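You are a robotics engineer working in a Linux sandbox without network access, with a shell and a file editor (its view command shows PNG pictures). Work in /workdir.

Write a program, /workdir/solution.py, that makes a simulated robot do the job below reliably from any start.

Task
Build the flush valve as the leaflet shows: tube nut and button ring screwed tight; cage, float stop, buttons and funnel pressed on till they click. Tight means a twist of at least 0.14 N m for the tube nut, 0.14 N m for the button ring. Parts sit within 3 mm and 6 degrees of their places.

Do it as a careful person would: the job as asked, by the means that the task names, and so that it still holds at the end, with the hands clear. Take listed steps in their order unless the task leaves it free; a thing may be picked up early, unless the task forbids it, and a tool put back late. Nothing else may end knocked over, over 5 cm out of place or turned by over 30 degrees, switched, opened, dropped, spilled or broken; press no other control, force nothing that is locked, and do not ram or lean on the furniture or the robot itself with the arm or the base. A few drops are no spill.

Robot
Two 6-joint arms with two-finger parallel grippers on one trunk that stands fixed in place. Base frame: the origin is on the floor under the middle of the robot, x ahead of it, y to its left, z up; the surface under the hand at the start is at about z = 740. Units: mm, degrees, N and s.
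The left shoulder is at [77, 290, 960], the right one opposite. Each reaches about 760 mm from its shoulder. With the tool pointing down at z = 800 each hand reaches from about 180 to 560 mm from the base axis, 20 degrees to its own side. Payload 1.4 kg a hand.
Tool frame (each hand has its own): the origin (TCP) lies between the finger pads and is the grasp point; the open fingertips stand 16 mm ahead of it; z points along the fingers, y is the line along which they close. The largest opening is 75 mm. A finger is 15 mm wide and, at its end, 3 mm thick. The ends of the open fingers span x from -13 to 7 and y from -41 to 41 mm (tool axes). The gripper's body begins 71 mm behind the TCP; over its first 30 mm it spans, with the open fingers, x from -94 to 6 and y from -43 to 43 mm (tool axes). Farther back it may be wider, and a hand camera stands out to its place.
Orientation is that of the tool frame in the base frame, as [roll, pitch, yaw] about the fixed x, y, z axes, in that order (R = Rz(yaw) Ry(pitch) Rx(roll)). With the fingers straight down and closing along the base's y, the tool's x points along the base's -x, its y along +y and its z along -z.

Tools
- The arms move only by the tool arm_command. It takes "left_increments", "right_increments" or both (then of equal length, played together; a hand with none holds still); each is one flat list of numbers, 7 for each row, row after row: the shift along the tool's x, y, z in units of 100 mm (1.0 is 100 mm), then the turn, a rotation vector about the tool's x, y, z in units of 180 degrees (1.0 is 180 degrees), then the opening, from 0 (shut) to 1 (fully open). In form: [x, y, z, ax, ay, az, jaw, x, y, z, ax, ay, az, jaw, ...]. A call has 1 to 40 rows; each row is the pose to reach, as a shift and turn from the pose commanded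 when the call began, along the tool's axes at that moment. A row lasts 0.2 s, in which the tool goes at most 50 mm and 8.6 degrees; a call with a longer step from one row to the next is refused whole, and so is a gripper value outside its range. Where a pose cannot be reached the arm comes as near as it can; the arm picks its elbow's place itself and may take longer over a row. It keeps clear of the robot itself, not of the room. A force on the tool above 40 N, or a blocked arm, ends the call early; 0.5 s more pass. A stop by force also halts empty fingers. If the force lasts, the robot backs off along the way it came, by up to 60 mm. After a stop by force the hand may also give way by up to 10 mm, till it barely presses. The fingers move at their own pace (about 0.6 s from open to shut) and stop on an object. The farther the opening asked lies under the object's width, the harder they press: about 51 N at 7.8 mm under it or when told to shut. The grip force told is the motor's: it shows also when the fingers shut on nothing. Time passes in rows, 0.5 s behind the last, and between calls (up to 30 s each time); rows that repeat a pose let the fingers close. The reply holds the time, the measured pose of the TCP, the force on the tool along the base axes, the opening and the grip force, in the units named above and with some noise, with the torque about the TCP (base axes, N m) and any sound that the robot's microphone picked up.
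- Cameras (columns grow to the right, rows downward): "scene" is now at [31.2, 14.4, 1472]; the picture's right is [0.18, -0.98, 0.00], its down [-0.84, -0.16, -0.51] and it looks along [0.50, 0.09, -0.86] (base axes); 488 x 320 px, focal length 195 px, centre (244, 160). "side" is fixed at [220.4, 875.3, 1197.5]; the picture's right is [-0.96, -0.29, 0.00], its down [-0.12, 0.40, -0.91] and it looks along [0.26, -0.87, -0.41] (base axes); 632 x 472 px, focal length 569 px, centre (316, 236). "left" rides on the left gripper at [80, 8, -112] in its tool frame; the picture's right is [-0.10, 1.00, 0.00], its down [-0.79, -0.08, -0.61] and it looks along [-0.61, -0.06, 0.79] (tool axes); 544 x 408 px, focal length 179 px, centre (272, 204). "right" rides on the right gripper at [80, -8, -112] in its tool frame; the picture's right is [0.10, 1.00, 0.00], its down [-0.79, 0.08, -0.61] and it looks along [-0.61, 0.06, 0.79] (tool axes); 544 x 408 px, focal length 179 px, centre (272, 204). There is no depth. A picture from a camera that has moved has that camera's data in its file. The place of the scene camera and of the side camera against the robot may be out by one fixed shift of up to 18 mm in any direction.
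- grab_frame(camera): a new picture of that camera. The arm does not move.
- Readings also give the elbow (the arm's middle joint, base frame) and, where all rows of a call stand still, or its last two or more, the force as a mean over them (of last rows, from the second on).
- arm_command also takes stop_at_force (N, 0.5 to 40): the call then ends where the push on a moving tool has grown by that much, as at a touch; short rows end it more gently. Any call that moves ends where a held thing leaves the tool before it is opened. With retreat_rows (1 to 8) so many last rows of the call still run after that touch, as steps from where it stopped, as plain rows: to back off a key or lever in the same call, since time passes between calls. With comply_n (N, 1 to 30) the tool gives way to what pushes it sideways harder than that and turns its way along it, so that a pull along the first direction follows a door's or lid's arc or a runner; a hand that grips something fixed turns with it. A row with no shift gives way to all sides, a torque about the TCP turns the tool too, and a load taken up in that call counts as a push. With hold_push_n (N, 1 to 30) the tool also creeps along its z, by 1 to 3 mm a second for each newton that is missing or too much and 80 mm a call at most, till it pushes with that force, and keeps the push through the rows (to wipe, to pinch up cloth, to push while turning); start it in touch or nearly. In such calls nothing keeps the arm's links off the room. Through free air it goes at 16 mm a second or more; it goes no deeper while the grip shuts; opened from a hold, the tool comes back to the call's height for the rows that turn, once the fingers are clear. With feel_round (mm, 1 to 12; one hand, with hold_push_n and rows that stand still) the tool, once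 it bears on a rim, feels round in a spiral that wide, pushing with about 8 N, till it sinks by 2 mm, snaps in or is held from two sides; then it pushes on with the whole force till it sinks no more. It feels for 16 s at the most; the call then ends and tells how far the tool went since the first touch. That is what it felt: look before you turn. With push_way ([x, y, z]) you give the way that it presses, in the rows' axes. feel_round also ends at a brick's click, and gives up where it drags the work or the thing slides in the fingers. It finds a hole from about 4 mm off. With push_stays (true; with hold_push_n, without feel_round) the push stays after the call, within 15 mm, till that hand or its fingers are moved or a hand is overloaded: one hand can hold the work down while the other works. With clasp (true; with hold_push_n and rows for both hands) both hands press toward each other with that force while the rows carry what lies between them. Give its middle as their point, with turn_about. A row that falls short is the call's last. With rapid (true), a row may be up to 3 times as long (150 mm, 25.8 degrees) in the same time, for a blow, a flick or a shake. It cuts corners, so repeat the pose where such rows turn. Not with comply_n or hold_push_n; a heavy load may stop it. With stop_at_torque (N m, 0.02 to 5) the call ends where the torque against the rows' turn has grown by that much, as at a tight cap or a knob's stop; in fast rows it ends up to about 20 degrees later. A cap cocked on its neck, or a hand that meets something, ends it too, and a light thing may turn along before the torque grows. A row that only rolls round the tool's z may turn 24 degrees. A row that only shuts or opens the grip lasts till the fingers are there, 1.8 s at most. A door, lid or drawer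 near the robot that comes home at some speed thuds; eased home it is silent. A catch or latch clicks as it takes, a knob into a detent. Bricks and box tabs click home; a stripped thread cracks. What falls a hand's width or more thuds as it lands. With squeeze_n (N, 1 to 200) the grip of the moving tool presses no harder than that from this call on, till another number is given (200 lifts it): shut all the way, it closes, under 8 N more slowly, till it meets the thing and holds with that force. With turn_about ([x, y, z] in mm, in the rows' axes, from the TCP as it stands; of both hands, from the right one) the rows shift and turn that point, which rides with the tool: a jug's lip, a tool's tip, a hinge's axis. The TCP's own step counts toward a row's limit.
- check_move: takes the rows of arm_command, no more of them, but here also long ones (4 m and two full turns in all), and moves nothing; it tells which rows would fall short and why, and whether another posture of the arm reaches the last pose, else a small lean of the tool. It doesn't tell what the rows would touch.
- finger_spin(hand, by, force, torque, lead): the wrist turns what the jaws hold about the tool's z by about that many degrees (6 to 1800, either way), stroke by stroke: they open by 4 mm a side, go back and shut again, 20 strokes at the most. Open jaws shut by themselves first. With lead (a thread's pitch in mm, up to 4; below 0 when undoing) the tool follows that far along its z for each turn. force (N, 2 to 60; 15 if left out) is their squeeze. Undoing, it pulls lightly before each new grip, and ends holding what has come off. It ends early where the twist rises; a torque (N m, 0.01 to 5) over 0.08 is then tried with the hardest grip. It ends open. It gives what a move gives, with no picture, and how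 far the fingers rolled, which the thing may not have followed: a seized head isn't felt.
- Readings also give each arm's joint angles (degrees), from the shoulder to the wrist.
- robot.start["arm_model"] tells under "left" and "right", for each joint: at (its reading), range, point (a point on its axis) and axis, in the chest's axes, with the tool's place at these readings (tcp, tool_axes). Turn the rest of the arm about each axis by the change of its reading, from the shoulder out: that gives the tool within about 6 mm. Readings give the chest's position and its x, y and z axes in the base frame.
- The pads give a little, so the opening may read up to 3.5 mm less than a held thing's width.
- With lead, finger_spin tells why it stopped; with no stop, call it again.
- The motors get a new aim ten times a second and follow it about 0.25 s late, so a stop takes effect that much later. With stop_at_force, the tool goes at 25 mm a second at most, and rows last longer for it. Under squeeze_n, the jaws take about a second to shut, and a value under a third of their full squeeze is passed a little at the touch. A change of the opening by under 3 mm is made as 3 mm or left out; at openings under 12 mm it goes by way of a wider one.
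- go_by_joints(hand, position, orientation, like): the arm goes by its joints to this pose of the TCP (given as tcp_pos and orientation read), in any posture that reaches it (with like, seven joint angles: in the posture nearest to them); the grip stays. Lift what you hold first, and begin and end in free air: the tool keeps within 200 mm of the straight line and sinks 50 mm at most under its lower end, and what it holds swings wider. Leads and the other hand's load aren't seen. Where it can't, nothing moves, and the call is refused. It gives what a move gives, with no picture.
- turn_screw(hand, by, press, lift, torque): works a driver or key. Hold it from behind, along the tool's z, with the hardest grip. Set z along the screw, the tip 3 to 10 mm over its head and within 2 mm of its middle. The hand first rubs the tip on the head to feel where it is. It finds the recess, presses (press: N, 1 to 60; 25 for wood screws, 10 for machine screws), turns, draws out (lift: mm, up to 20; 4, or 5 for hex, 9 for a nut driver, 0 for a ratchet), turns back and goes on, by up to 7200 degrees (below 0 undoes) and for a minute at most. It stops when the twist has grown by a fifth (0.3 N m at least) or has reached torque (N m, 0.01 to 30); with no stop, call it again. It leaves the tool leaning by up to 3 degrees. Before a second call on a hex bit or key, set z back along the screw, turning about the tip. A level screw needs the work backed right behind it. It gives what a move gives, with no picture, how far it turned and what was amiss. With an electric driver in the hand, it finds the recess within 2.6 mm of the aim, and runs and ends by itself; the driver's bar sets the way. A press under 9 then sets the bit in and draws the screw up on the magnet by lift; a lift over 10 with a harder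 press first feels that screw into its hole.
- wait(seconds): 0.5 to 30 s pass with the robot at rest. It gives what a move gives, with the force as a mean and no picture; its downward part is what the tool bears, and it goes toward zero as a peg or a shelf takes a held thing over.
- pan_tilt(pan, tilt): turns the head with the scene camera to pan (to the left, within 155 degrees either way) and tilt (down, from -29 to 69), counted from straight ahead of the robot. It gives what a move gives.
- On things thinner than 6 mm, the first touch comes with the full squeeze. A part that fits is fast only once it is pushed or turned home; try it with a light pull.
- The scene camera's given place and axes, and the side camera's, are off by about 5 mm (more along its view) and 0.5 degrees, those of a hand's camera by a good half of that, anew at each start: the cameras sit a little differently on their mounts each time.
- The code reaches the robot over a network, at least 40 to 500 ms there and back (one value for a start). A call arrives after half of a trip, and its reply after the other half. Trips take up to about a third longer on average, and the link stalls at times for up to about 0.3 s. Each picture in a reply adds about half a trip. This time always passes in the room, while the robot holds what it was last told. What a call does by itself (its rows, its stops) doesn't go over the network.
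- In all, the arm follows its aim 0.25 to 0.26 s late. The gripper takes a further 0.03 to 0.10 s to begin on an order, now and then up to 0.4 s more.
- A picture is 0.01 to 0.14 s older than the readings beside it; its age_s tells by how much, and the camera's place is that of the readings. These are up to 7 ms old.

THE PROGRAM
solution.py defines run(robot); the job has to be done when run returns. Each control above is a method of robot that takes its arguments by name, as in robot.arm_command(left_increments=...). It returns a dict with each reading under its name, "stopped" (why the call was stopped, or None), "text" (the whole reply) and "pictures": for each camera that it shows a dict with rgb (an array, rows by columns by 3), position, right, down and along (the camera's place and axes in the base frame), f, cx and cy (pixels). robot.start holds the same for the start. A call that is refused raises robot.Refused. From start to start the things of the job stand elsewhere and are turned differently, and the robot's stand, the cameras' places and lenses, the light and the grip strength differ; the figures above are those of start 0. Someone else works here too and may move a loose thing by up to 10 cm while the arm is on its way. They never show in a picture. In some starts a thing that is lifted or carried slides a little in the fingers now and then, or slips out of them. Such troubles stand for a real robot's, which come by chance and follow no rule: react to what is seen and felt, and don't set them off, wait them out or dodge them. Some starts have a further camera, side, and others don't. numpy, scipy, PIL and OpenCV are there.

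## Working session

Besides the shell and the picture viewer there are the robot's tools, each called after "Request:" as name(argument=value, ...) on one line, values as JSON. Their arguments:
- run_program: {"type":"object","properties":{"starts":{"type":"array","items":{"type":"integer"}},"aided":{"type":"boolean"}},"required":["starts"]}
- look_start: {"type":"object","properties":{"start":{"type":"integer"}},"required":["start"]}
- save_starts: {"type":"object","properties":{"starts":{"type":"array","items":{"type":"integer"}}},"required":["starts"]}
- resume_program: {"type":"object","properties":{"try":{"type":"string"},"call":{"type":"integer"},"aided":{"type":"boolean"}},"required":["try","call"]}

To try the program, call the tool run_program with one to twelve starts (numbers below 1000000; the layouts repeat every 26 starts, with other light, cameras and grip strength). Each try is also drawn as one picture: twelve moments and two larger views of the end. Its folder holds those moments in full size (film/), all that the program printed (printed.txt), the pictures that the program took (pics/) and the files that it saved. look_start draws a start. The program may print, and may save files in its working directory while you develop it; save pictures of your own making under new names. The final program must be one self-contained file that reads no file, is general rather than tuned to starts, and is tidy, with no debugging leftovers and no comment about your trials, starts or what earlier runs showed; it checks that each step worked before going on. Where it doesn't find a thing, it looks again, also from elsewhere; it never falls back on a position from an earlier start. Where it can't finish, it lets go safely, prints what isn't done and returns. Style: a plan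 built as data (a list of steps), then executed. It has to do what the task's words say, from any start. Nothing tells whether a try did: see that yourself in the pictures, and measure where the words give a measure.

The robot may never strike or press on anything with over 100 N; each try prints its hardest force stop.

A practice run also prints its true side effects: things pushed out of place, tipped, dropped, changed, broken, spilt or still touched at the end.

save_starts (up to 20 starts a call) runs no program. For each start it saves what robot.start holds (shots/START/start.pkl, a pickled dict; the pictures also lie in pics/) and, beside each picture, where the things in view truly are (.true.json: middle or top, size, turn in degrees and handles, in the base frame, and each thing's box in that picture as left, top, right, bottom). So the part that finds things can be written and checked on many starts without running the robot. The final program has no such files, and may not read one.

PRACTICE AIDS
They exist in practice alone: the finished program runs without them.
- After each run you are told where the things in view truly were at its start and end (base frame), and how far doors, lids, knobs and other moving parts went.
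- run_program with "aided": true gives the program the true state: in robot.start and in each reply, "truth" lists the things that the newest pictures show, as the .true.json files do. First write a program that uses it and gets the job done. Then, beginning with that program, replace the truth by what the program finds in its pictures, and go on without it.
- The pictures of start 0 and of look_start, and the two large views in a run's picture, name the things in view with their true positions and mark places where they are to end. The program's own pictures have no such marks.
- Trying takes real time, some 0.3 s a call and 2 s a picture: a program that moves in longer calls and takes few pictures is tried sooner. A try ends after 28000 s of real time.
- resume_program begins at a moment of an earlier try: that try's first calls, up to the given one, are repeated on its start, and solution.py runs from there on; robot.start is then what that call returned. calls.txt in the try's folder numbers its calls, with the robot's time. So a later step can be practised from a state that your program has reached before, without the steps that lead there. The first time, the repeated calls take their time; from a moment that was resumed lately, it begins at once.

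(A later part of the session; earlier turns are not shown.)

```bash
cd /workdir && wc -l src/*.py && python3 -c "import dv" && ls
```

```text
   161 src/a_geo.py
   256 src/b_solid.py
   119 src/c_parts.py
   189 src/d_picture.py
   259 src/e_belief.py
   159 src/f_arms.py
   278 src/g_scene.py
   385 src/h_find.py
   313 src/i_skills.py
   444 src/j_build.py
  2563 total
__pycache__
bench.py
build.py
bv.py
core.py
dv.py
e1.py
ed.py
exp_all.py
exp_drop.py
exp_full.py
exp_probe.py
exp_resume.py
exp_screw.py
exp_seal.py
exp_small.py
exp_survey.py
fake.py
fit.pkl
fit.py
fit2.py
fk.sh
harness.py
kin_test.py
lg.sh
lg2.sh
log.txt
mont.py
ov.py
pics
probe.pkl
rp.py
rp2.py
runs
shots
solution.py
src
src_bak10
src_bak11
src_bak8
src_bak9
start0
t1.py
t10.py
t11.py
t12.py
t13.py
t14.py
t15.py
t16.py
t17.py
t18.py
t19.py
t2.py
t20.py
t21.py
t22.py
t23.py
t24.py
t25.py
t26.py
t27.py
t28.py
t29.py
t3.py
t30.py
t31.py
t32.py
t33.py
t34.py
t35.py
t36.py
t37.py
t38.py
t39.py
t4.py
t40.py
t41.py
t42.py
t43.py
t44.py
t45.py
t46.py
t47.py
t48.py
t49.py
t5.py
t6.py
t7.py
t8.py
t9.py
tab.py
tfake.py
tr.py
v
v1.py
v2.py
xerr.py
xerr2.py
xfing.py
xfit.py
xlib.py
xmod.py
xvis.py
```

```bash
cd /workdir && cat src/i_skills.py
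```

```text
# ---------------------------------------------------------------- handling parts

WORK_ROOM = Solid(box((-100, 135), (-70, 70), (-10, 300)), box((-120, 180), (-115, 115), (33, 300)))
CARRYING_GRIP, HARDEST_GRIP = 35, 200


def pairing(name, pick, place):
    """The best grasp for both ends of a move: its merit, its index and the index of its heading at the pick."""
    total = pick + (place if name in KEYED else place.max(1, keepdims=True))
    return total.max(), *np.unravel_index(total.argmax(), total.shape)


class Handler(Finder):
    """Picks parts up and puts them down."""

    def __init__(self, robot):
        super().__init__(robot)
        self.whim = 0.0         # chance in the choice of grasps, so that attempts differ; from 1 on, cramped ones will do

    def level(self, name):
        """A part's pose; a round part is turned about its axis till its x points ahead, or down if it lies."""
        T = self.belief[name]
        return T if name in KEYED else T @ turn('z', 180 + bearing(T[2, :2]) if lying(T) else bearing(T[0, :2]))

    def merits(self, name, T, spare=6, strict=True, **needs):
        """For each hand, the merit of every grasp and heading on the part at T."""
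        return {hand: self.grasp_merits(hand, name, T, spare, strict=strict and self.whim < 1, **needs)
                + self.whim * self.random.normal(size=(len(grasps(name)[0]), 1)) for hand in SIDE}

    # ------------------------------------------------------------ room on the table

    def free_spots(self, name, lasting):
        """Spots with room for a part, in turn within reach of both hands and of each; lasting ones spare the site."""
        spots = np.mgrid[200:620:15, -570:571:15].reshape(2, -1).T.astype(float)
        points = np.c_[spots, np.full(len(spots), TABLE + 8)]
        gaps = [solid.distance(carry(inv(T), points)) - 12 * (carry(T, solid.extremes)[:, 2].max() > TABLE + 40)
                for solid, T in self.standing([name]) + [(WORK_ROOM, self.site)] * lasting]
        gap = np.min(gaps + [self.inside_table(spots) + 15], axis=0)
        gap -= norm(SHAPES[name].extremes[:, :2], axis=1).max()
        merit = np.where(gap > 12, gap.clip(0, 45), -np.inf) - norm(spots - self.belief[name][:2, 3], axis=1) / 30
        reach = np.array([norm(spots - shoulder(hand)[:2], axis=1) for hand in SIDE])
        left, right = (abs(reach - 360) - 50).clip(0)
        both, chosen = (reach.max(0) - 450).clip(0) / 2 + (280 - reach.min(0)).clip(0), []
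        for cost in (both, left, right, both, left, right):
            for k in best_first(merit - cost)[:1]:
                chosen.append(spots[k])
                merit[norm(spots - spots[k], axis=1) < 70] = -np.inf
        return chosen

    def spread_out(self, name, spots, rest):
        """The poses, at these spots and turned every way, in which a part that rests so is clear of everything."""
        poses = np.array([shift(*spot) @ turn('z', yaw) @ rest for spot in spots for yaw in range(0, 360, 45)])
        return [T for T in poses if clearance(SHAPES[name], T[None], self.standing([name]))[0] > 10
                and self.inside_table(carry(T, SHAPES[name].extremes)[:, :2]).min() > 15]

    def stages(self, name, lasting=False):
        """Free poses for a part on the table, in batches: standing, then lying or turned."""
        spots, (upright, *others) = self.free_spots(name, lasting), rests(name)
        turned = [upright] if name in KEYED else [R for R in others if lying(R)]
        yield [shift(*spot) @ R for spot in spots for R in [upright] + [R for R in others if not lying(R)] * lasting]
        yield [T for R in turned for T in self.spread_out(name, spots, R)[:24]]

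    def crowding(self, site):
        """The parts that lie where the valve would stand at that site."""
        return [name for name in self.parts() if name != 'foot' and not self.belief.parent[name]
                and WORK_ROOM.distance(carry(inv(site) @ self.belief[name], SHAPES[name].extremes)).min() < 0]

    def choose_site(self):
        """Where the foot shall stand: across the robot, with the socket well within reach of one hand."""
        options = []
        for hand, side in SIDE.items():
            for x, y in np.mgrid[280:501:15, 30:241:15].reshape(2, -1).T:
                site = shift(x, y * side, TABLE) @ turn('z', 90 * side)
                near = norm(carry(site, [SOCKET_X, 0, 0])[:2] - shoulder(hand)[:2])
                far = norm(site[:2, 3] - shoulder(OTHER[hand])[:2])
                if (290 < near < 385 and self.inside_table(carry(site, SHAPES['foot'].corners)[:, :2]).min() > 25
                        and clearance(WORK_ROOM, site[None], self.fixtures)[0] > 0):
                    options.append((abs(near - 330) / 25 + max(far - 450, 0) / 50 + len(self.crowding(site)), site))
        if not options:
            raise Trouble('there is no room on the table')
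        return min(options, key=lambda option: option[0])[1]

    # ------------------------------------------------------------ taking

    def confirm(self, hand, name):
        """Makes sure that a part is still about where it is believed to be."""
        if not any(self.sees(hand, name) for _ in range(2)):
            self.lose(self.bottom(name))
            raise Trouble('the %s is not where it was' % name)

    def miss(self, hand, T):
        return (self.belief[hand] - T)[:3, 3]

    def grasp_pose(self, name, grasp, heading):
        """Where the tool has to be to grasp the part as it is now believed to rest."""
        T = self.level(name)
        if name not in KEYED and tilt(T) < 20:
            T = shift(*carry(T, [0, 0, grasp.height])) @ shift(z=-grasp.height)
        return T @ grasp.tool(heading)

    def holds(self, hand):
        """Whether the part is between the fingers; slack ones feel for it."""
        name, grasp = self.held[hand]
        if self.arms.reply[hand + '_gripper_force'] < 0.35:
            self.arms.grip(hand, 0, 2.5)
        return self.arms.opening(hand) > grasp.width * (0.75 if SHAPES[name].give else 1) - 6.5

    def clamp(self, hand, squeeze=CARRYING_GRIP):
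        """Shuts the hand on its part; one that gives is only just pinched, so that it stays round."""
        name, grasp = self.held[hand]
        if SHAPES[name].give and grasp.mounts:
            self.arms.grip(hand, grasp.width - 2.8)
        else:
            self.arms.grip(hand, 0, squeeze)

    def close_on(self, hand, name, grasp, heading, squeeze):
        """Brings the open hand down round a part and shuts it."""
        arms = self.arms
        for slack in (1.3, 1.3, 1.7, 2.1, 2.6, 3.2):
            arms.line(hand, self.grasp_pose(name, grasp, heading), mm=16)
            self.confirm(hand, name)
            miss = self.miss(hand, self.grasp_pose(name, grasp, heading))
            there = (abs(miss) < [slack, slack, slack + 0.2]).all()
            if there or norm(miss) > 15:
                break
        if not there:
            raise Trouble('the %s hand does not get round the %s' % (hand, name))
        self.held[hand] = name, grasp
        self.clamp(hand, squeeze)
        if not self.holds(hand) or arms.opening(hand) > grasp.width + 2:
            raise Trouble('the fingers missed the %s' % name)

    def seize(self, hand, name, grasp, heading, squeeze=CARRYING_GRIP, spare=6):
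        """Goes to a part, makes sure that it is still there, and shuts the hand on it."""
        arms, target = self.arms, self.grasp_pose(name, grasp, heading)
        over = carry(self.belief[name], SHAPES[name].extremes)[:, 2].max() - target[2, 3] + 16
        self.make_way(hand, [target, shift(z=40) @ target], grasp.opening(spare))
        self.travel(hand, lifted(target, min(over + 14, 60)), grasp.opening(spare))
        self.confirm(hand, name)
        target = self.grasp_pose(name, grasp, heading)
        if norm(self.miss(hand, target)[:2]) > 2.5:
            arms.line(hand, lifted(target, min(over + 4, 55)))
        self.close_on(hand, name, grasp, heading, squeeze)

    def take(self, hand, name, grasp):
        """Takes in that the fingers have centred the part and now carry it."""
        belief = self.belief
        belief.attach(name, hand)
        belief.loosen(name, spread([0.4, 2, 0.3], [2, 0.6, 0.6 if name in KEYED else 2]), grasp.pads)
        belief.pin(name, lambda T: np.r_[carry(T, [0, 0, grasp.height])[1], T[1, 2]], [0.2, 0.01])

    def pick(self, hand, name, grasp, heading):
        self.seize(hand, name, grasp, heading)
        self.take(hand, name, grasp)
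        self.arms.line(hand, shift(z=30) @ self.belief[hand], mm=20)
        self.check_held(hand)

    def between_pads(self, hand):
        """Whether the fingers reach the held part where it is believed to be."""
        name, grasp = self.held[hand]
        pad = np.array([(PAD_X, grasp.width / 2, z) for z in (0, 5, 10, 15)])
        return SHAPES[name].distance(carry(inv(self.belief.local[name]), pad)).min() < 3

    def check_held(self, hand, viewers=(), doubts=()):
        """Looks at the part in the fingers; it is taken to have slid if the pictures together speak for that."""
        (name, grasp), belief = self.held[hand], self.belief
        if not self.holds(hand):
            raise Trouble('the %s has slipped out of the fingers' % name)
        pictures = [(self.shoot(viewer), viewer) for viewer in (hand, *viewers)]
        before, best, outcome = belief.copy(), None, None
        for sunk, doubt, enough in ((0, 0, 0.65), (0, 1, 0.5), (0, 2.5, 0.5), (11, 1, 0.5), (21, 1, 0)):
            belief.become(before.copy())
            belief.local[name] = shift(*-sunk * belief[hand][2, :3] * [1, 0, 1]) @ belief.local[name]
            belief.loosen(name, doubt * spread([4, 0.2, 4], [0.5, 6, 1]), grasp.pads)
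            ratings = {picture: self.study(picture, viewer, *doubts).get(name) for picture, viewer in pictures}
            shares = {picture: picture.agreement(rating[0], COLOUR[name]) for picture, rating in ratings.items() if rating}
            if outcome is None or (best.keys() <= shares.keys() and min(shares.values()) > FAIR + 0.1
                                   and np.mean([shares[k] - best[k] for k in best]) > 0.12 and self.between_pads(hand)):
                best, outcome = shares, belief.copy()
            if not best or (np.mean([*best.values()]) > enough and min(best.values()) > FAIR):
                break
        belief.become(outcome)

    # ------------------------------------------------------------ putting down

    def tool_for(self, name, T):
        """The tool's pose that puts the held part at T."""
        return T @ inv(self.belief.local[name])

    def best_turn(self, hand, T, **needs):
        """The merit and the turn about its axis with which the held part is best put at T."""
        name, grasp = self.held[hand]
        turns = turn('z', np.zeros(1) if name in KEYED else np.arange(0, 360, 5.0))
        poses = self.tool_for(name, shift(z=2.5) @ T @ turns)
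        merit = self.ease_of(hand, poses, self.standing(), grasp.opening(4), strict=False, **needs)
        return merit.max(), turns[merit.argmax()]

    def spin_for(self, hand, T, **needs):
        merit, spin = self.best_turn(hand, T, **needs)
        if not np.isfinite(merit):
            raise Trouble('the %s cannot be put there as it is held' % self.held[hand][0])
        return spin

    def carry_to(self, hand, T):
        name, grasp = self.held[hand]
        self.make_way(hand, [self.tool_for(name, T)])
        self.travel(hand, self.tool_for(name, T))
        self.belief.loosen(name, spread([0.5, 0.1, 0.5], [0.1, 1, 0.1]), grasp.pads)

    def let_go(self, hand, rise=35):
        arms = self.arms
        arms.line(hand, self.belief[hand], hold=2)
        arms.grip(hand, self.held.pop(hand)[1].opening(4))
        arms.line(hand, lifted(self.belief[hand], rise), mm=20)

    def put_down(self, hand, T):
        arms, belief, name = self.arms, self.belief, self.held[hand][0]
        T = T @ self.spin_for(hand, T)
        self.carry_to(hand, shift(z=25) @ T)
        self.check_held(hand)
        arms.line(hand, self.tool_for(name, shift(z=6) @ T), mm=16)
        arms.line(hand, self.tool_for(name, shift(z=-2.5) @ T), mm=4, touch=True)
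        belief.attach(name, None)
        belief.loosen(name, spread([1, 1, 2], 2))
        self.settle(name)
        self.let_go(hand)
        self.confirm(hand, name)

    def put_aside(self, hand):
        """Puts the held part down wherever that is easiest."""
        for batch in self.stages(self.held[hand][0]):
            rated = [(self.best_turn(hand, T)[0], T) for T in batch]
            merit, T = max(rated, key=lambda option: option[0], default=(-np.inf, None))
            if np.isfinite(merit):
                return self.put_down(hand, T)
        raise Trouble('there is no place to put the %s down' % self.held[hand][0])

    # ------------------------------------------------------------ whole moves

    def next_move(self, name, goals):
        """The first move on the best way to one of the goals, by way of the table if need be.

        A goal is a pose (None for the part's seat) with its merits.  Returns the hand, the grasp, its heading, the pose
        to take the part to, and whether that is a goal.
        """
        start, staged = self.merits(name, self.level(name)), []
        nodes = ends = [(T, merits, 0.0) for T, merits in goals]
        for batch in ([], *self.stages(name)):
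            staged += [(T, self.merits(name, T)) for T in batch]
            for _ in range(2):
                nodes = ends + [(T, m, max(worth + pairing(name, m[h], n[h])[0] - 3 for _, n, worth in nodes for h in SIDE))
                                for T, m in staged]
            total, hand, T, merits, worth = max(((worth + pairing(name, start[h], m[h])[0], h, T, m, worth)
                                                 for T, m, worth in nodes for h in SIDE), key=lambda option: option[0])
            if total > (-16 if batch else -8):
                break
        if not np.isfinite(total):
            raise Trouble('no grasp brings the %s nearer to its place' % name)
        _, k, heading = pairing(name, start[hand], merits[hand])
        return hand, grasps(name)[0][k], HEADINGS[heading], T, worth == 0

    def tumble(self, name):
        """Turns a part that is upside down towards upright, and lets it go just over the table."""
        every = [Grasp(lean, *UPSIDE_DOWN_GRIPS[name], False) for lean in LEANS if abs(lean) > 100]
        tools, obstacles = np.array([g.tool(HEADINGS) for g in every]), self.standing([name])
        turned = next((R for R in rests(name) if 60 < tilt(R) < tilt(self.belief[name]) - 20),
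                      on_table(SHAPES[name], turn('y', 60)))

        def rate(hand, T):
            return self.ease_of(hand, T @ tools, obstacles, every[0].opening(6), strict=False)

        start = {hand: rate(hand, self.level(name)) for hand in SIDE}
        poses = self.spread_out(name, self.free_spots(name, False), turned)[:24]
        for rise in (4, 12, 24, 40):
            options = [(*pairing(name, start[hand], rate(hand, shift(z=rise) @ T)), hand, shift(z=rise) @ T)
                       for hand in SIDE for T in poses]
            if any(option[0] > -12 - rise / 2 for option in options):
                break
        if not any(np.isfinite(option[0]) for option in options):
            raise Trouble('the %s cannot be turned over' % name)
        _, k, heading, hand, T = max(options, key=lambda option: option[0])
        self.pick(hand, name, every[k], HEADINGS[heading])
        self.carry_to(hand, T @ self.spin_for(hand, T))
        self.dropped(name)
        self.let_go(hand)
        self.search(name)

    def fetch(self, name, goals):
        """Leaves the part in a hand that can take it to one of the goals(); returns that hand and goal."""
        for _ in range(5):
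            if name in self.unproven:
                self.check_ends(name)
            if name in UPSIDE_DOWN_GRIPS and tilt(self.belief[name]) > 120:
                self.tumble(name)
                continue
            hand, grasp, heading, T, last = self.next_move(name, goals())
            self.pick(hand, name, grasp, heading)
            if last:
                return hand, T
            self.put_down(hand, T)
        raise Trouble('the %s does not get into a good grasp' % name)

    def move(self, name, poses):
        """Takes a part to one of these poses on the table."""
        self.put_down(*self.fetch(name, lambda: [(T, self.merits(name, T)) for T in poses]))

    def clear_away(self, name):
        """Takes a part off the site, if it can be done, in the way that it rests or upright."""
        rest = tilt(self.belief[name])
        self.move(name, [T for batch in self.stages(name, lasting=True) for T in batch
                         if tilt(T) < 1 or abs(tilt(T) - rest) < 10][:14])
```

```bash
cd /workdir && cat src/j_build.py
```

```text
# ---------------------------------------------------------------- building

@dataclass(frozen=True)
class Fit:
    """A part, the part on which it sits, and its seat (x, z) there.

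    stops are the heights over the seat at which it meets something, each with the play that it has there.
    """
    part: str
    base: str
    seat: tuple
    stops: tuple
    finish: str = 'rest'

    @property
    def clear(self):
        """The height over the seat at which the part is free of everything."""
        return self.stops[0][0] + 10 * (self.part == 'nut')

    @property
    def needs(self):
        """How far the hand has to rise over the seat, and how hard it has to push there."""
        return dict(rise=self.clear + 15, push=PUSHES[-1] * (self.finish == 'click'))


SHOVED = 'foot', spread([4, 4, 0.1], [0.3, 0.3, 5])
PUSHES = 8, 15, 20, 24, 28, 31, 34
SPIRAL = np.array([0.6 * np.sqrt(k) * turn('z', 137.5 * k)[:2, 0] for k in (0, *range(14))])
SCREW_STEP, PITCH, FIRM_PUSH = 3, 2.0, 28
STIFF, TIGHT = 0.1, 0.2       # N m; the second leaves the 0.14 asked for after the arm's own friction


def tight(twists):
    """Whether the twists of successive small steps show a tight thread: a hard stop, or a long run well over the mark."""
    return sum(twists[-1:]) > 2 * TIGHT or sum(twists[-4:]) / 4 > TIGHT * (1.4 if len(twists) < 14 else 1)


class Builder(Handler):
    """Puts parts together."""

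    def __init__(self, robot):
        super().__init__(robot)
        self.fast = set()       # the parts that have clicked or are tight

    def seat(self, fit, height=0.0):
        T = self.belief[fit.base] @ shift(fit.seat[0], 0, fit.seat[1] + height)
        if fit.part == 'cover':
            T = T @ turn('z', bearing(carry(inv(T) @ self.belief['tube'], [0, 0, 130])))
        return T

    def aim(self, fit, height):
        """Where to take the held part; once it is on the tube, which has play in its socket, it stands that upright."""
        T = self.seat(fit, height)
        if fit.base == 'tube' and self.height(fit) < fit.stops[0][0] - 3:
            return shift(*self.belief['tube'][:3, 3]) @ shift(z=fit.seat[1] + height) @ turn('z', bearing(T[:2, 0]))
        return T

    def offset(self, fit):
        """The part's pose seen from its seat."""
        return inv(self.seat(fit)) @ self.belief[fit.part]

    def height(self, fit):
        return self.offset(fit)[2, 3]

    def stray(self, fit, aside=(0, 0)):
        """How far the part's mouth, or the cover's eye, is from where it has to pass, or from that far aside of it."""
        points = np.array([[0, 0, 0]] + [[SOCKET_X, 0, 8]] * (fit.part == 'cover'))
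        return norm((carry(self.offset(fit), points) - points)[:, :2] - aside, axis=1).max()

    def goal(self, fit):
        """The merits of the grasps for putting the part on; one that has to click is held nearly from above."""
        unfit = [[-np.inf if not g.mounts else -(g.lean / 20) ** 4 * (fit.finish == 'click')] for g in grasps(fit.part)[0]]
        return {hand: merit + unfit for hand, merit in self.merits(fit.part, self.seat(fit), 4, **fit.needs).items()}

    def watch(self, hand, fit, spin):
        """Puts the other hand's camera where it sees the joint from the side, across this hand's own view.

        Returns the hands that watch.
        """
        viewer, belief = OTHER[hand], self.belief
        point = self.seat(fit, fit.stops[-1][0] + 4)[:3, 3]
        poses = self.tool_for(fit.part, self.seat(fit, np.array([fit.stops[-1][0] + 4, -2, fit.needs['rise']])) @ spin)
        q = list(belief.reach(hand, poses))
        q += [self.arms.pushing(hand, q[1], [0, 0, 12], fit.needs['push'])] * (fit.finish == 'click')
        arm = [solid for joints in q for solid in self.arm_solids(hand, joints)]
        own = unit((carry(poses[0], belief.local[hand + ' camera'][:3, 3]) - point)[:2])
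        below = ['foot'] + [name for name in self.parts() if norm(belief[name][:2, 3] - point[:2]) < 15]

        def merit(towards):
            across = abs(unit(towards[:, :2]) @ [own[1], -own[0]])
            return 1.5 * across.clip(0, 0.8) - 1.5 * (abs(towards[:, 2] - 0.3) - 0.12).clip(0)

        if self.go_and_see(viewer, point, merit, distances=(130, 170, 220, 290), but=below, arm=arm):
            return [viewer]
        self.park(viewer)
        return []

    def jostle(self, fit, grasp):
        """Allows for what a touch between the parts may have done."""
        self.belief.loosen('foot', spread([0.7, 0.7, 0.02], [0.05, 0.05, 0.7]))
        self.belief.loosen(fit.part, spread([0.3, 0.05, 0.3], [0.3, 1, 0.2]), grasp.pads)
        self.sway(fit, 1.2)

    def sway(self, fit, degrees):
        """Allows for the tube's leaning in its socket, and for the cover, whose eye goes round it, turning along."""
        if {'tube', 'cover'} & {fit.part, fit.base} and self.belief.parent['tube'] == 'foot':
            self.belief.loosen('tube', spread(0.03, [degrees, degrees, 0]))
            if self.belief.parent['cover'] == 'cage':
                self.belief.loosen('cover', spread(0.03, [0, 0, 1.7 * degrees]))

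    def hover(self, hand, fit):
        """Brings the held part over its seat, wherever the valve stands by now; returns its turn and who watches."""
        for _ in range(3):
            seat = self.seat(fit)
            spin = self.spin_for(hand, seat, **fit.needs)
            self.carry_to(hand, self.seat(fit, fit.needs['rise']) @ spin)
            viewers = self.watch(hand, fit, spin)
            self.check_held(hand)
            if not any(self.sees(viewer, 'foot') for viewer in (*viewers, hand)):
                self.relocate()
            elif norm((self.seat(fit) - seat)[:3, 3]) < 12:
                return spin, viewers
        raise Trouble('the %s does not get over its seat' % fit.part)

    def bring_on(self, hand, fit):
        """Lowers the held part past each of its stops.

        Where it bears on one, it tries again in a spiral round there, allowing for how the hand drifts as it sinks;
        a part that is going to be pressed anyway is first nudged towards the middle.
        """
        arms = self.arms
        spin, viewers = self.hover(hand, fit)

        def move_to(height, aside, **options):
            if not arms.line(hand, self.tool_for(fit.part, self.aim(fit, height) @ shift(*aside) @ spin), **options):
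                if not viewers:
                    raise Trouble('the %s hand falls short of the seat' % hand)
                self.park(viewers.pop())
            if arms.loaded[hand]:
                self.jostle(fit, self.held[hand][1])
            self.check_held(hand, viewers, [SHOVED])

        def sinks_to(height, aside, lag):
            move_to(height, aside, mm=2.5, hold=2, touch=True)
            return self.height(fit) < height + lag

        arms.heard = ''
        for height, play in fit.stops:
            if not all(sinks_to(level, (0, 0), 5) for level in np.arange(height + 17, self.height(fit) - 8, 13)[::-1]):
                raise Trouble('the %s sticks on its way down' % fit.part)
            lag, drift = 9.5 if fit.finish == 'screw' and height == fit.stops[-1][0] else 4.5, np.zeros(2)
            for aside in play * SPIRAL:
                for _ in range(3):
                    move_to(height + 3.5, aside - drift, mm=8)
                    if self.stray(fit, aside - drift) < 0.6 * play:
                        break
                if sinks_to(height - 7.5, aside - drift, lag):
                    if height < 20 or sinks_to(height - 15, (0, 0), lag):
                        break
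                    continue
                miss = self.offset(fit)[:2, 3]
                drift = (drift + 0.6 * (miss - aside)).clip(-2, 2)
                if fit.finish == 'click' and norm(miss) < play and sinks_to(height - 12, -miss, lag + 4.5):
                    break
            else:
                raise Trouble('the %s does not go on' % fit.part)
        return viewers

    def lower(self, hand, fit):
        """Slides the held part down to its seat in stages, as long as it follows."""
        spin = turn('z', bearing(self.offset(fit)[:2, 0]))
        for height in np.arange(-2, max(self.height(fit) - 2, 0), 13)[::-1]:
            self.arms.line(hand, self.tool_for(fit.part, self.aim(fit, height) @ spin), mm=5, touch=True)
            if self.height(fit) > height + 7:
                break
        if fit.base == 'tube':
            self.sway(fit, 3)
            self.belief.pin('tube', lambda T: T[:2, 2], [0.01, 0.01])
        self.jostle(fit, self.held[hand][1])

    def press(self, hand, fit, viewers):
        """Presses the held part home, harder and harder till it clicks."""
        arms = self.arms
        q, point, force = arms.commanded(hand), self.belief.local[fit.part][:3, 3], 0
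        arms.grip(hand, 0, HARDEST_GRIP)
        for push in PUSHES:
            if 'snap' in arms.heard or not arms.bear(hand, q, point, np.linspace(force, push, 3)[1:], may_stop=True):
                break
            force = push
        if force:
            arms.bear(hand, arms.joints(hand), point, np.linspace(force, 0, 5)[1:] * arms.loaded[hand], hold=1)
        self.jostle(fit, self.held[hand][1])
        if 'snap' not in arms.heard:
            self.check_held(hand, viewers, [SHOVED])
            raise Trouble('the %s has not clicked' % fit.part)
        self.fast.add(fit.part)

    def look_on_base(self, fit, viewers, heights):
        """Looks at which of these heights over its seat a part is; tells whether the pictures allow any of them."""
        belief, pictures = self.belief, [(self.shoot(viewer), viewer) for viewer in viewers]
        before, spin, outcomes = belief.copy(), turn('z', bearing(belief.local[fit.part][:2, 0])), []
        for height in heights:
            belief.become(before.copy())
            belief.put(fit.part, fit.base, shift(fit.seat[0], 0, fit.seat[1] + height) @ spin, spread([0.4, 0.4, 1], 1))
            ratings = [self.study(*picture, SHOVED, (fit.part, spread([0.5, 0.5, 5], 3))) for picture in pictures]
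            shares = [rating[fit.part][1] for rating in ratings if fit.part in rating]
            outcomes.append((max(shares, default=0) + 0.1 * (height == heights[0]), belief.copy()))
        share, best = max(outcomes, key=lambda outcome: outcome[0])
        belief.become(best)
        return share > FAIR + 0.09

    def check_on_base(self, fit, viewers, heights):
        """Makes sure, from other sides if need be, that a part is on its base."""
        for count in range(4):
            if count or not viewers:
                viewers = {self.overlook(self.seat(fit, 10)[:3, 3], 35, [fit.part, fit.base])} - {None}
            if self.look_on_base(fit, viewers, heights):
                return
        self.dropped(fit.part)
        raise Trouble('the %s is not on its base' % fit.part)

    def leave(self, hand, fit, viewers=()):
        """Lets go of a part that is on its base, and looks whether it stays there or slides down."""
        height = max(self.height(fit), 0)
        likely = 0 if fit.finish == 'rest' or fit.part in self.fast else min(height, fit.stops[-1][0])
        heights = [likely, height] if height > likely + 4 else [likely]
        self.belief.attach(fit.part, fit.base)
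        self.let_go(hand, rise=25)
        if fit.part in self.fast:
            self.look_on_base(fit, (hand, *viewers), heights)
        else:
            self.check_on_base(fit, (hand, *viewers), heights)

    def regrip(self, fit):
        """Takes a part that is on its base from above; returns the hand."""
        merits = self.merits(fit.part, self.level(fit.part), 4, strict=False, rise=25, push=fit.needs['push'])
        steep = np.array([[-(g.lean / 15) ** 2] for g in grasps(fit.part)[0]])
        hand = max(SIDE, key=lambda h: (merits[h] + steep).max())
        merit, k, heading = pairing(fit.part, merits[hand], steep)
        if not np.isfinite(merit):
            raise Trouble('the %s cannot be gripped in its place' % fit.part)
        grasp = grasps(fit.part)[0][k]
        self.park(OTHER[hand])
        self.seize(hand, fit.part, grasp, HEADINGS[heading], HARDEST_GRIP, spare=4)
        self.take(hand, fit.part, grasp)
        return hand

    def stroke(self, fit):
        """The hand, the grasp and the headings, clockwise, of the longest turn on the part where it is."""
        T, every, options = shift(*self.belief[fit.part][:3, 3]), grasps(fit.part)[0], []
        for hand, merit in self.merits(fit.part, T, rise=12, push=FIRM_PUSH * (fit.part != 'nut')).items():
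            for k in np.flatnonzero((np.isfinite(merit).sum(1) > 1) & (not self.busy(hand))):
                q = self.belief.reach(hand, T @ every[k].tool(HEADINGS))
                for first in range(len(HEADINGS)):
                    worth, i = 0, first
                    while merit[k, i] > -6 and abs(q[i] - q[min(i + 1, first)]).max() < 40 and first - i < 11:
                        worth, i = worth + 1 / (1 - 0.4 * min(merit[k, i], 0)), i - 1
                    if first - i > 2:
                        options.append((worth, hand, every[k], HEADINGS[first] - np.arange(0, 15 * (first - i - 1) + 1, SCREW_STEP)))
        if not options:
            raise Trouble('there is no room to turn the %s' % fit.part)
        return max(options, key=lambda option: option[0])[1:]

    def hold_foot(self, hand, poses):
        """Grips the foot by its rod, clear of the other hand at these poses."""
        arm = [solid for q in self.belief.reach(OTHER[hand], poses) for solid in self.arm_solids(OTHER[hand], q, 60)]
        holds = [Grasp(lean, 42, 16, 4, x=ROD_X) for lean in range(-60, 61, 5)]
        merit = self.ease_of(hand, self.belief['foot'] @ np.array([g.tool(HEADINGS) for g in holds]), self.standing(),
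                             holds[0].opening(6), rise=70, arm=arm)
        for k, heading in zip(*np.unravel_index(best_first(merit)[:1], merit.shape)):
            self.seize(hand, 'foot', holds[k], HEADINGS[heading], HARDEST_GRIP)

    def twist(self, hand, fit, headings):
        """Turns the gripped part through the headings till it stiffens, then on in small steps till it is tight.

        If no hand holds the foot, a push keeps it still.  Returns the headings that were passed.
        """
        arms, grasp = self.arms, self.held[hand][1]
        point, (push, firm) = grasp.pads[:3, 3], (6, 6) if self.busy(OTHER[hand]) else (18, FIRM_PUSH)
        path = self.belief.reach(hand, self.grasp_pose(fit.part, grasp, headings))
        q, last, twists = arms.lead(hand, path), len(path) - 1, []
        arms.bear(hand, q[0], point, np.linspace(0, push, 4)[1:], hold=0)
        if not arms.bear(hand, q[last % 2::2], point, push, stop_at_torque=STIFF, may_stop=True):
            last, push = norm(path - arms.joints(hand), axis=1).argmin(), firm
            q = path - path[last] + arms.joints(hand)
            arms.bear(hand, q[last], point, np.linspace(0, push, 5)[1:], hold=0)
            for last in range(len(q))[last + 1:last + 15]:
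                arms.bear(hand, q[last], point, push, hold=1)
                twists.append(arms.load(hand)[5])
                if tight(twists):
                    break
        elif arms.load(hand)[5] > TIGHT:
            twists = [arms.steady_load(hand, 4)[5]] * 4
        if tight(twists):
            self.fast.add(fit.part)
        arms.bear(hand, arms.joints(hand), point, np.linspace(push, 0, 5)[1:], hold=0)
        return headings[:last + 1]

    def screw(self, fit):
        """Turns the part stroke by stroke till it is tight; a light grip on the nut slips before its thread strips."""
        arms, belief, planned, turned = self.arms, self.belief, None, 0
        squeeze = 30 if fit.part == 'nut' else HARDEST_GRIP
        while turned < 1450 and fit.part not in self.fast:
            if planned is None or (abs(log(inv(planned) @ belief['foot'])) > spread(8, 10)).any():
                hand, grasp, headings = self.stroke(fit)
                poses = self.grasp_pose(fit.part, grasp, headings[::5])
                if fit.part == 'nut' and not self.busy(OTHER[hand]):
                    self.hold_foot(OTHER[hand], np.r_[poses, lifted(poses[:1], 60)])
                self.park(OTHER[hand])
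                self.seize(hand, fit.part, grasp, headings[0], squeeze)
                planned = belief['foot']
            else:
                arms.jaw[hand] = grasp.opening(6)
                arms.follow(hand, lifted(self.grasp_pose(fit.part, grasp, passed[::-1]), 12), mm=20)
                self.confirm(hand, fit.part)
                self.close_on(hand, fit.part, grasp, headings[0], squeeze)
            passed = self.twist(hand, fit, headings)
            self.let_go(hand, 12)
            turned += np.ptp(passed) + SCREW_STEP
            belief.local[fit.part] = shift(z=-min(PITCH * np.ptp(passed) / 360, self.height(fit))) @ belief.local[fit.part]
            belief.loosen('foot', spread([2, 2, 0.02], [0.05, 0.05, 3]))
            belief.loosen(fit.part, spread([0.1, 0.1, 0.3], 0.3))
            self.sway(fit, 2.5 if fit.part in self.fast else 0.6)
            seen = self.sees(hand, fit.part)
        if self.busy(OTHER[hand]):
            self.let_go(OTHER[hand])
            seen = self.sees(OTHER[hand], 'foot')
        if not seen:
            self.lose('foot')
        if fit.part not in self.fast:
            raise Trouble('the %s is not tight' % fit.part)

    def askew(self, fit):
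        """Whether the part has been pressed on a tube that leans."""
        return fit.base == 'tube' and fit.finish == 'click' and tilt(self.belief['tube']) > 1.2

    def mount(self, fit):
        """Puts a part on and makes it fast, going on from where an earlier attempt has left it."""
        belief, hand, viewers = self.belief, None, []
        if belief.parent[fit.part] != fit.base:
            hand, _ = self.fetch(fit.part, lambda: [(None, self.goal(fit))])
            viewers = self.bring_on(hand, fit)
        elif fit.part not in self.fast or self.askew(fit):
            self.check_on_base(fit, (), [self.height(fit)])
            hand = self.regrip(fit) if fit.finish != 'screw' else None
        if hand:
            if fit.finish == 'rest' or fit.finish == 'click' and fit.base == 'tube':
                self.lower(hand, fit)
            if fit.finish == 'click' and fit.part not in self.fast:
                self.press(hand, fit, viewers)
            self.leave(hand, fit, viewers)
        if fit.finish == 'screw' and fit.part not in self.fast:
            self.screw(fit)
        if fit.finish == 'rest' and self.height(fit) > 2.5:
            raise Trouble('the %s sits too high' % fit.part)
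        if self.askew(fit):
            raise Trouble('the tube leans')
        belief.pin(fit.part, lambda T: T[2, 3:] - fit.seat[1], [0.3])

    def prepare(self):
        """Stands the foot where both hands can work on it, with room round it."""
        if self.site is None:
            self.site = self.choose_site()
        for name in self.crowding(self.site):
            self.clear_away(name)
        if (abs(log(inv(self.site) @ self.belief['foot'])) > spread(15, 12)).any():
            self.move('foot', [self.site])

    def free_hands(self, fit=None):
        """Gets rid of what the hands hold: a part that is on its base stays there, another goes back on the table."""
        arms, belief = self.arms, self.belief
        for hand, (name, grasp) in list(self.held.items()):
            self.clamp(hand)
            gone = not self.holds(hand)
            lined_up = fit and fit.part == name and self.stray(fit) < grasp.width / 2
            if belief.parent[name] != hand:
                self.let_go(hand)
                if gone:
                    self.lose(self.bottom(name))
            elif lined_up and (gone or self.height(fit) < fit.stops[0][0] - 3):
                self.leave(hand, fit)
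            elif gone:
                self.dropped(name)
                self.let_go(hand)
            else:
                arms.line(hand, shift(z=20) @ belief[hand], mm=10)
                self.put_aside(hand)

    def attempt(self, action, *fit):
        """Tries a step several times and tells if it worked; each try begins with empty hands and a look for what is lost."""
        for count in range(7):
            self.whim = min(count / 3, 1)
            try:
                if self.table is not None:
                    self.furnish()
                self.free_hands(*fit)
                if count > 1:
                    for hand in SIDE:
                        self.park(hand)
                if self.table is not None:
                    self.search(*(f.part for f in fit))
                action(*fit)
                return True
            except (Trouble, self.robot.Refused) as trouble:
                print('Trouble:', trouble)
        return False

    def withdraw(self, fit=None):
        """Empties the hands and takes them clear of the work."""
        for hand in SIDE:
            for action in (lambda: self.free_hands(fit), lambda: self.park(hand)):
                with suppress(Trouble, self.robot.Refused):
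                    action()


PLAN = [
    Fit('tube', 'foot', (SOCKET_X, 16), ((18, 1.1),)),
    Fit('nut', 'tube', (0, 8), ((116, 1.2), (7, 1)), 'screw'),
    Fit('seal', 'foot', (0, 16), ((56, 1.4),)),
    Fit('piston', 'foot', (0, 30), ((42, 1.4),)),
    Fit('ring float', 'piston', (0, 4), ((64, 2),)),
    Fit('cage', 'foot', (0, 16), ((82, 4), (8, 1.5)), 'click'),
    Fit('side float', 'foot', (ROD_X, 50), ((50, 1.4),)),
    Fit('float stop', 'foot', (ROD_X, 90), ((10, 1.6),), 'click'),
    Fit('cover', 'cage', (0, 92), ((34, 1.4), (8, 2))),
    Fit('button ring', 'cover', (0, 14), ((8, 0.8),), 'screw'),
    Fit('small button', 'cover', (GREEN_X, 22), ((9, 1.5),), 'click'),
    Fit('large button', 'cover', (BLUE_X, 22), ((9, 1.5),), 'click'),
    Fit('funnel', 'tube', (0, 124), ((10, 1),), 'click'),
]


def run(robot):
    builder, undone, fit = Builder(robot), list(PLAN), None
    if builder.attempt(builder.survey) and builder.attempt(builder.prepare):
        for fit in PLAN:
            if builder.attempt(builder.mount, fit):
                undone.remove(fit)
            elif builder.belief.parent.get(fit.part) != fit.base:
                break
    builder.withdraw(fit)
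    print('Not done: ' + ', '.join(fit.part for fit in undone) if undone else 'The valve is built.')
```

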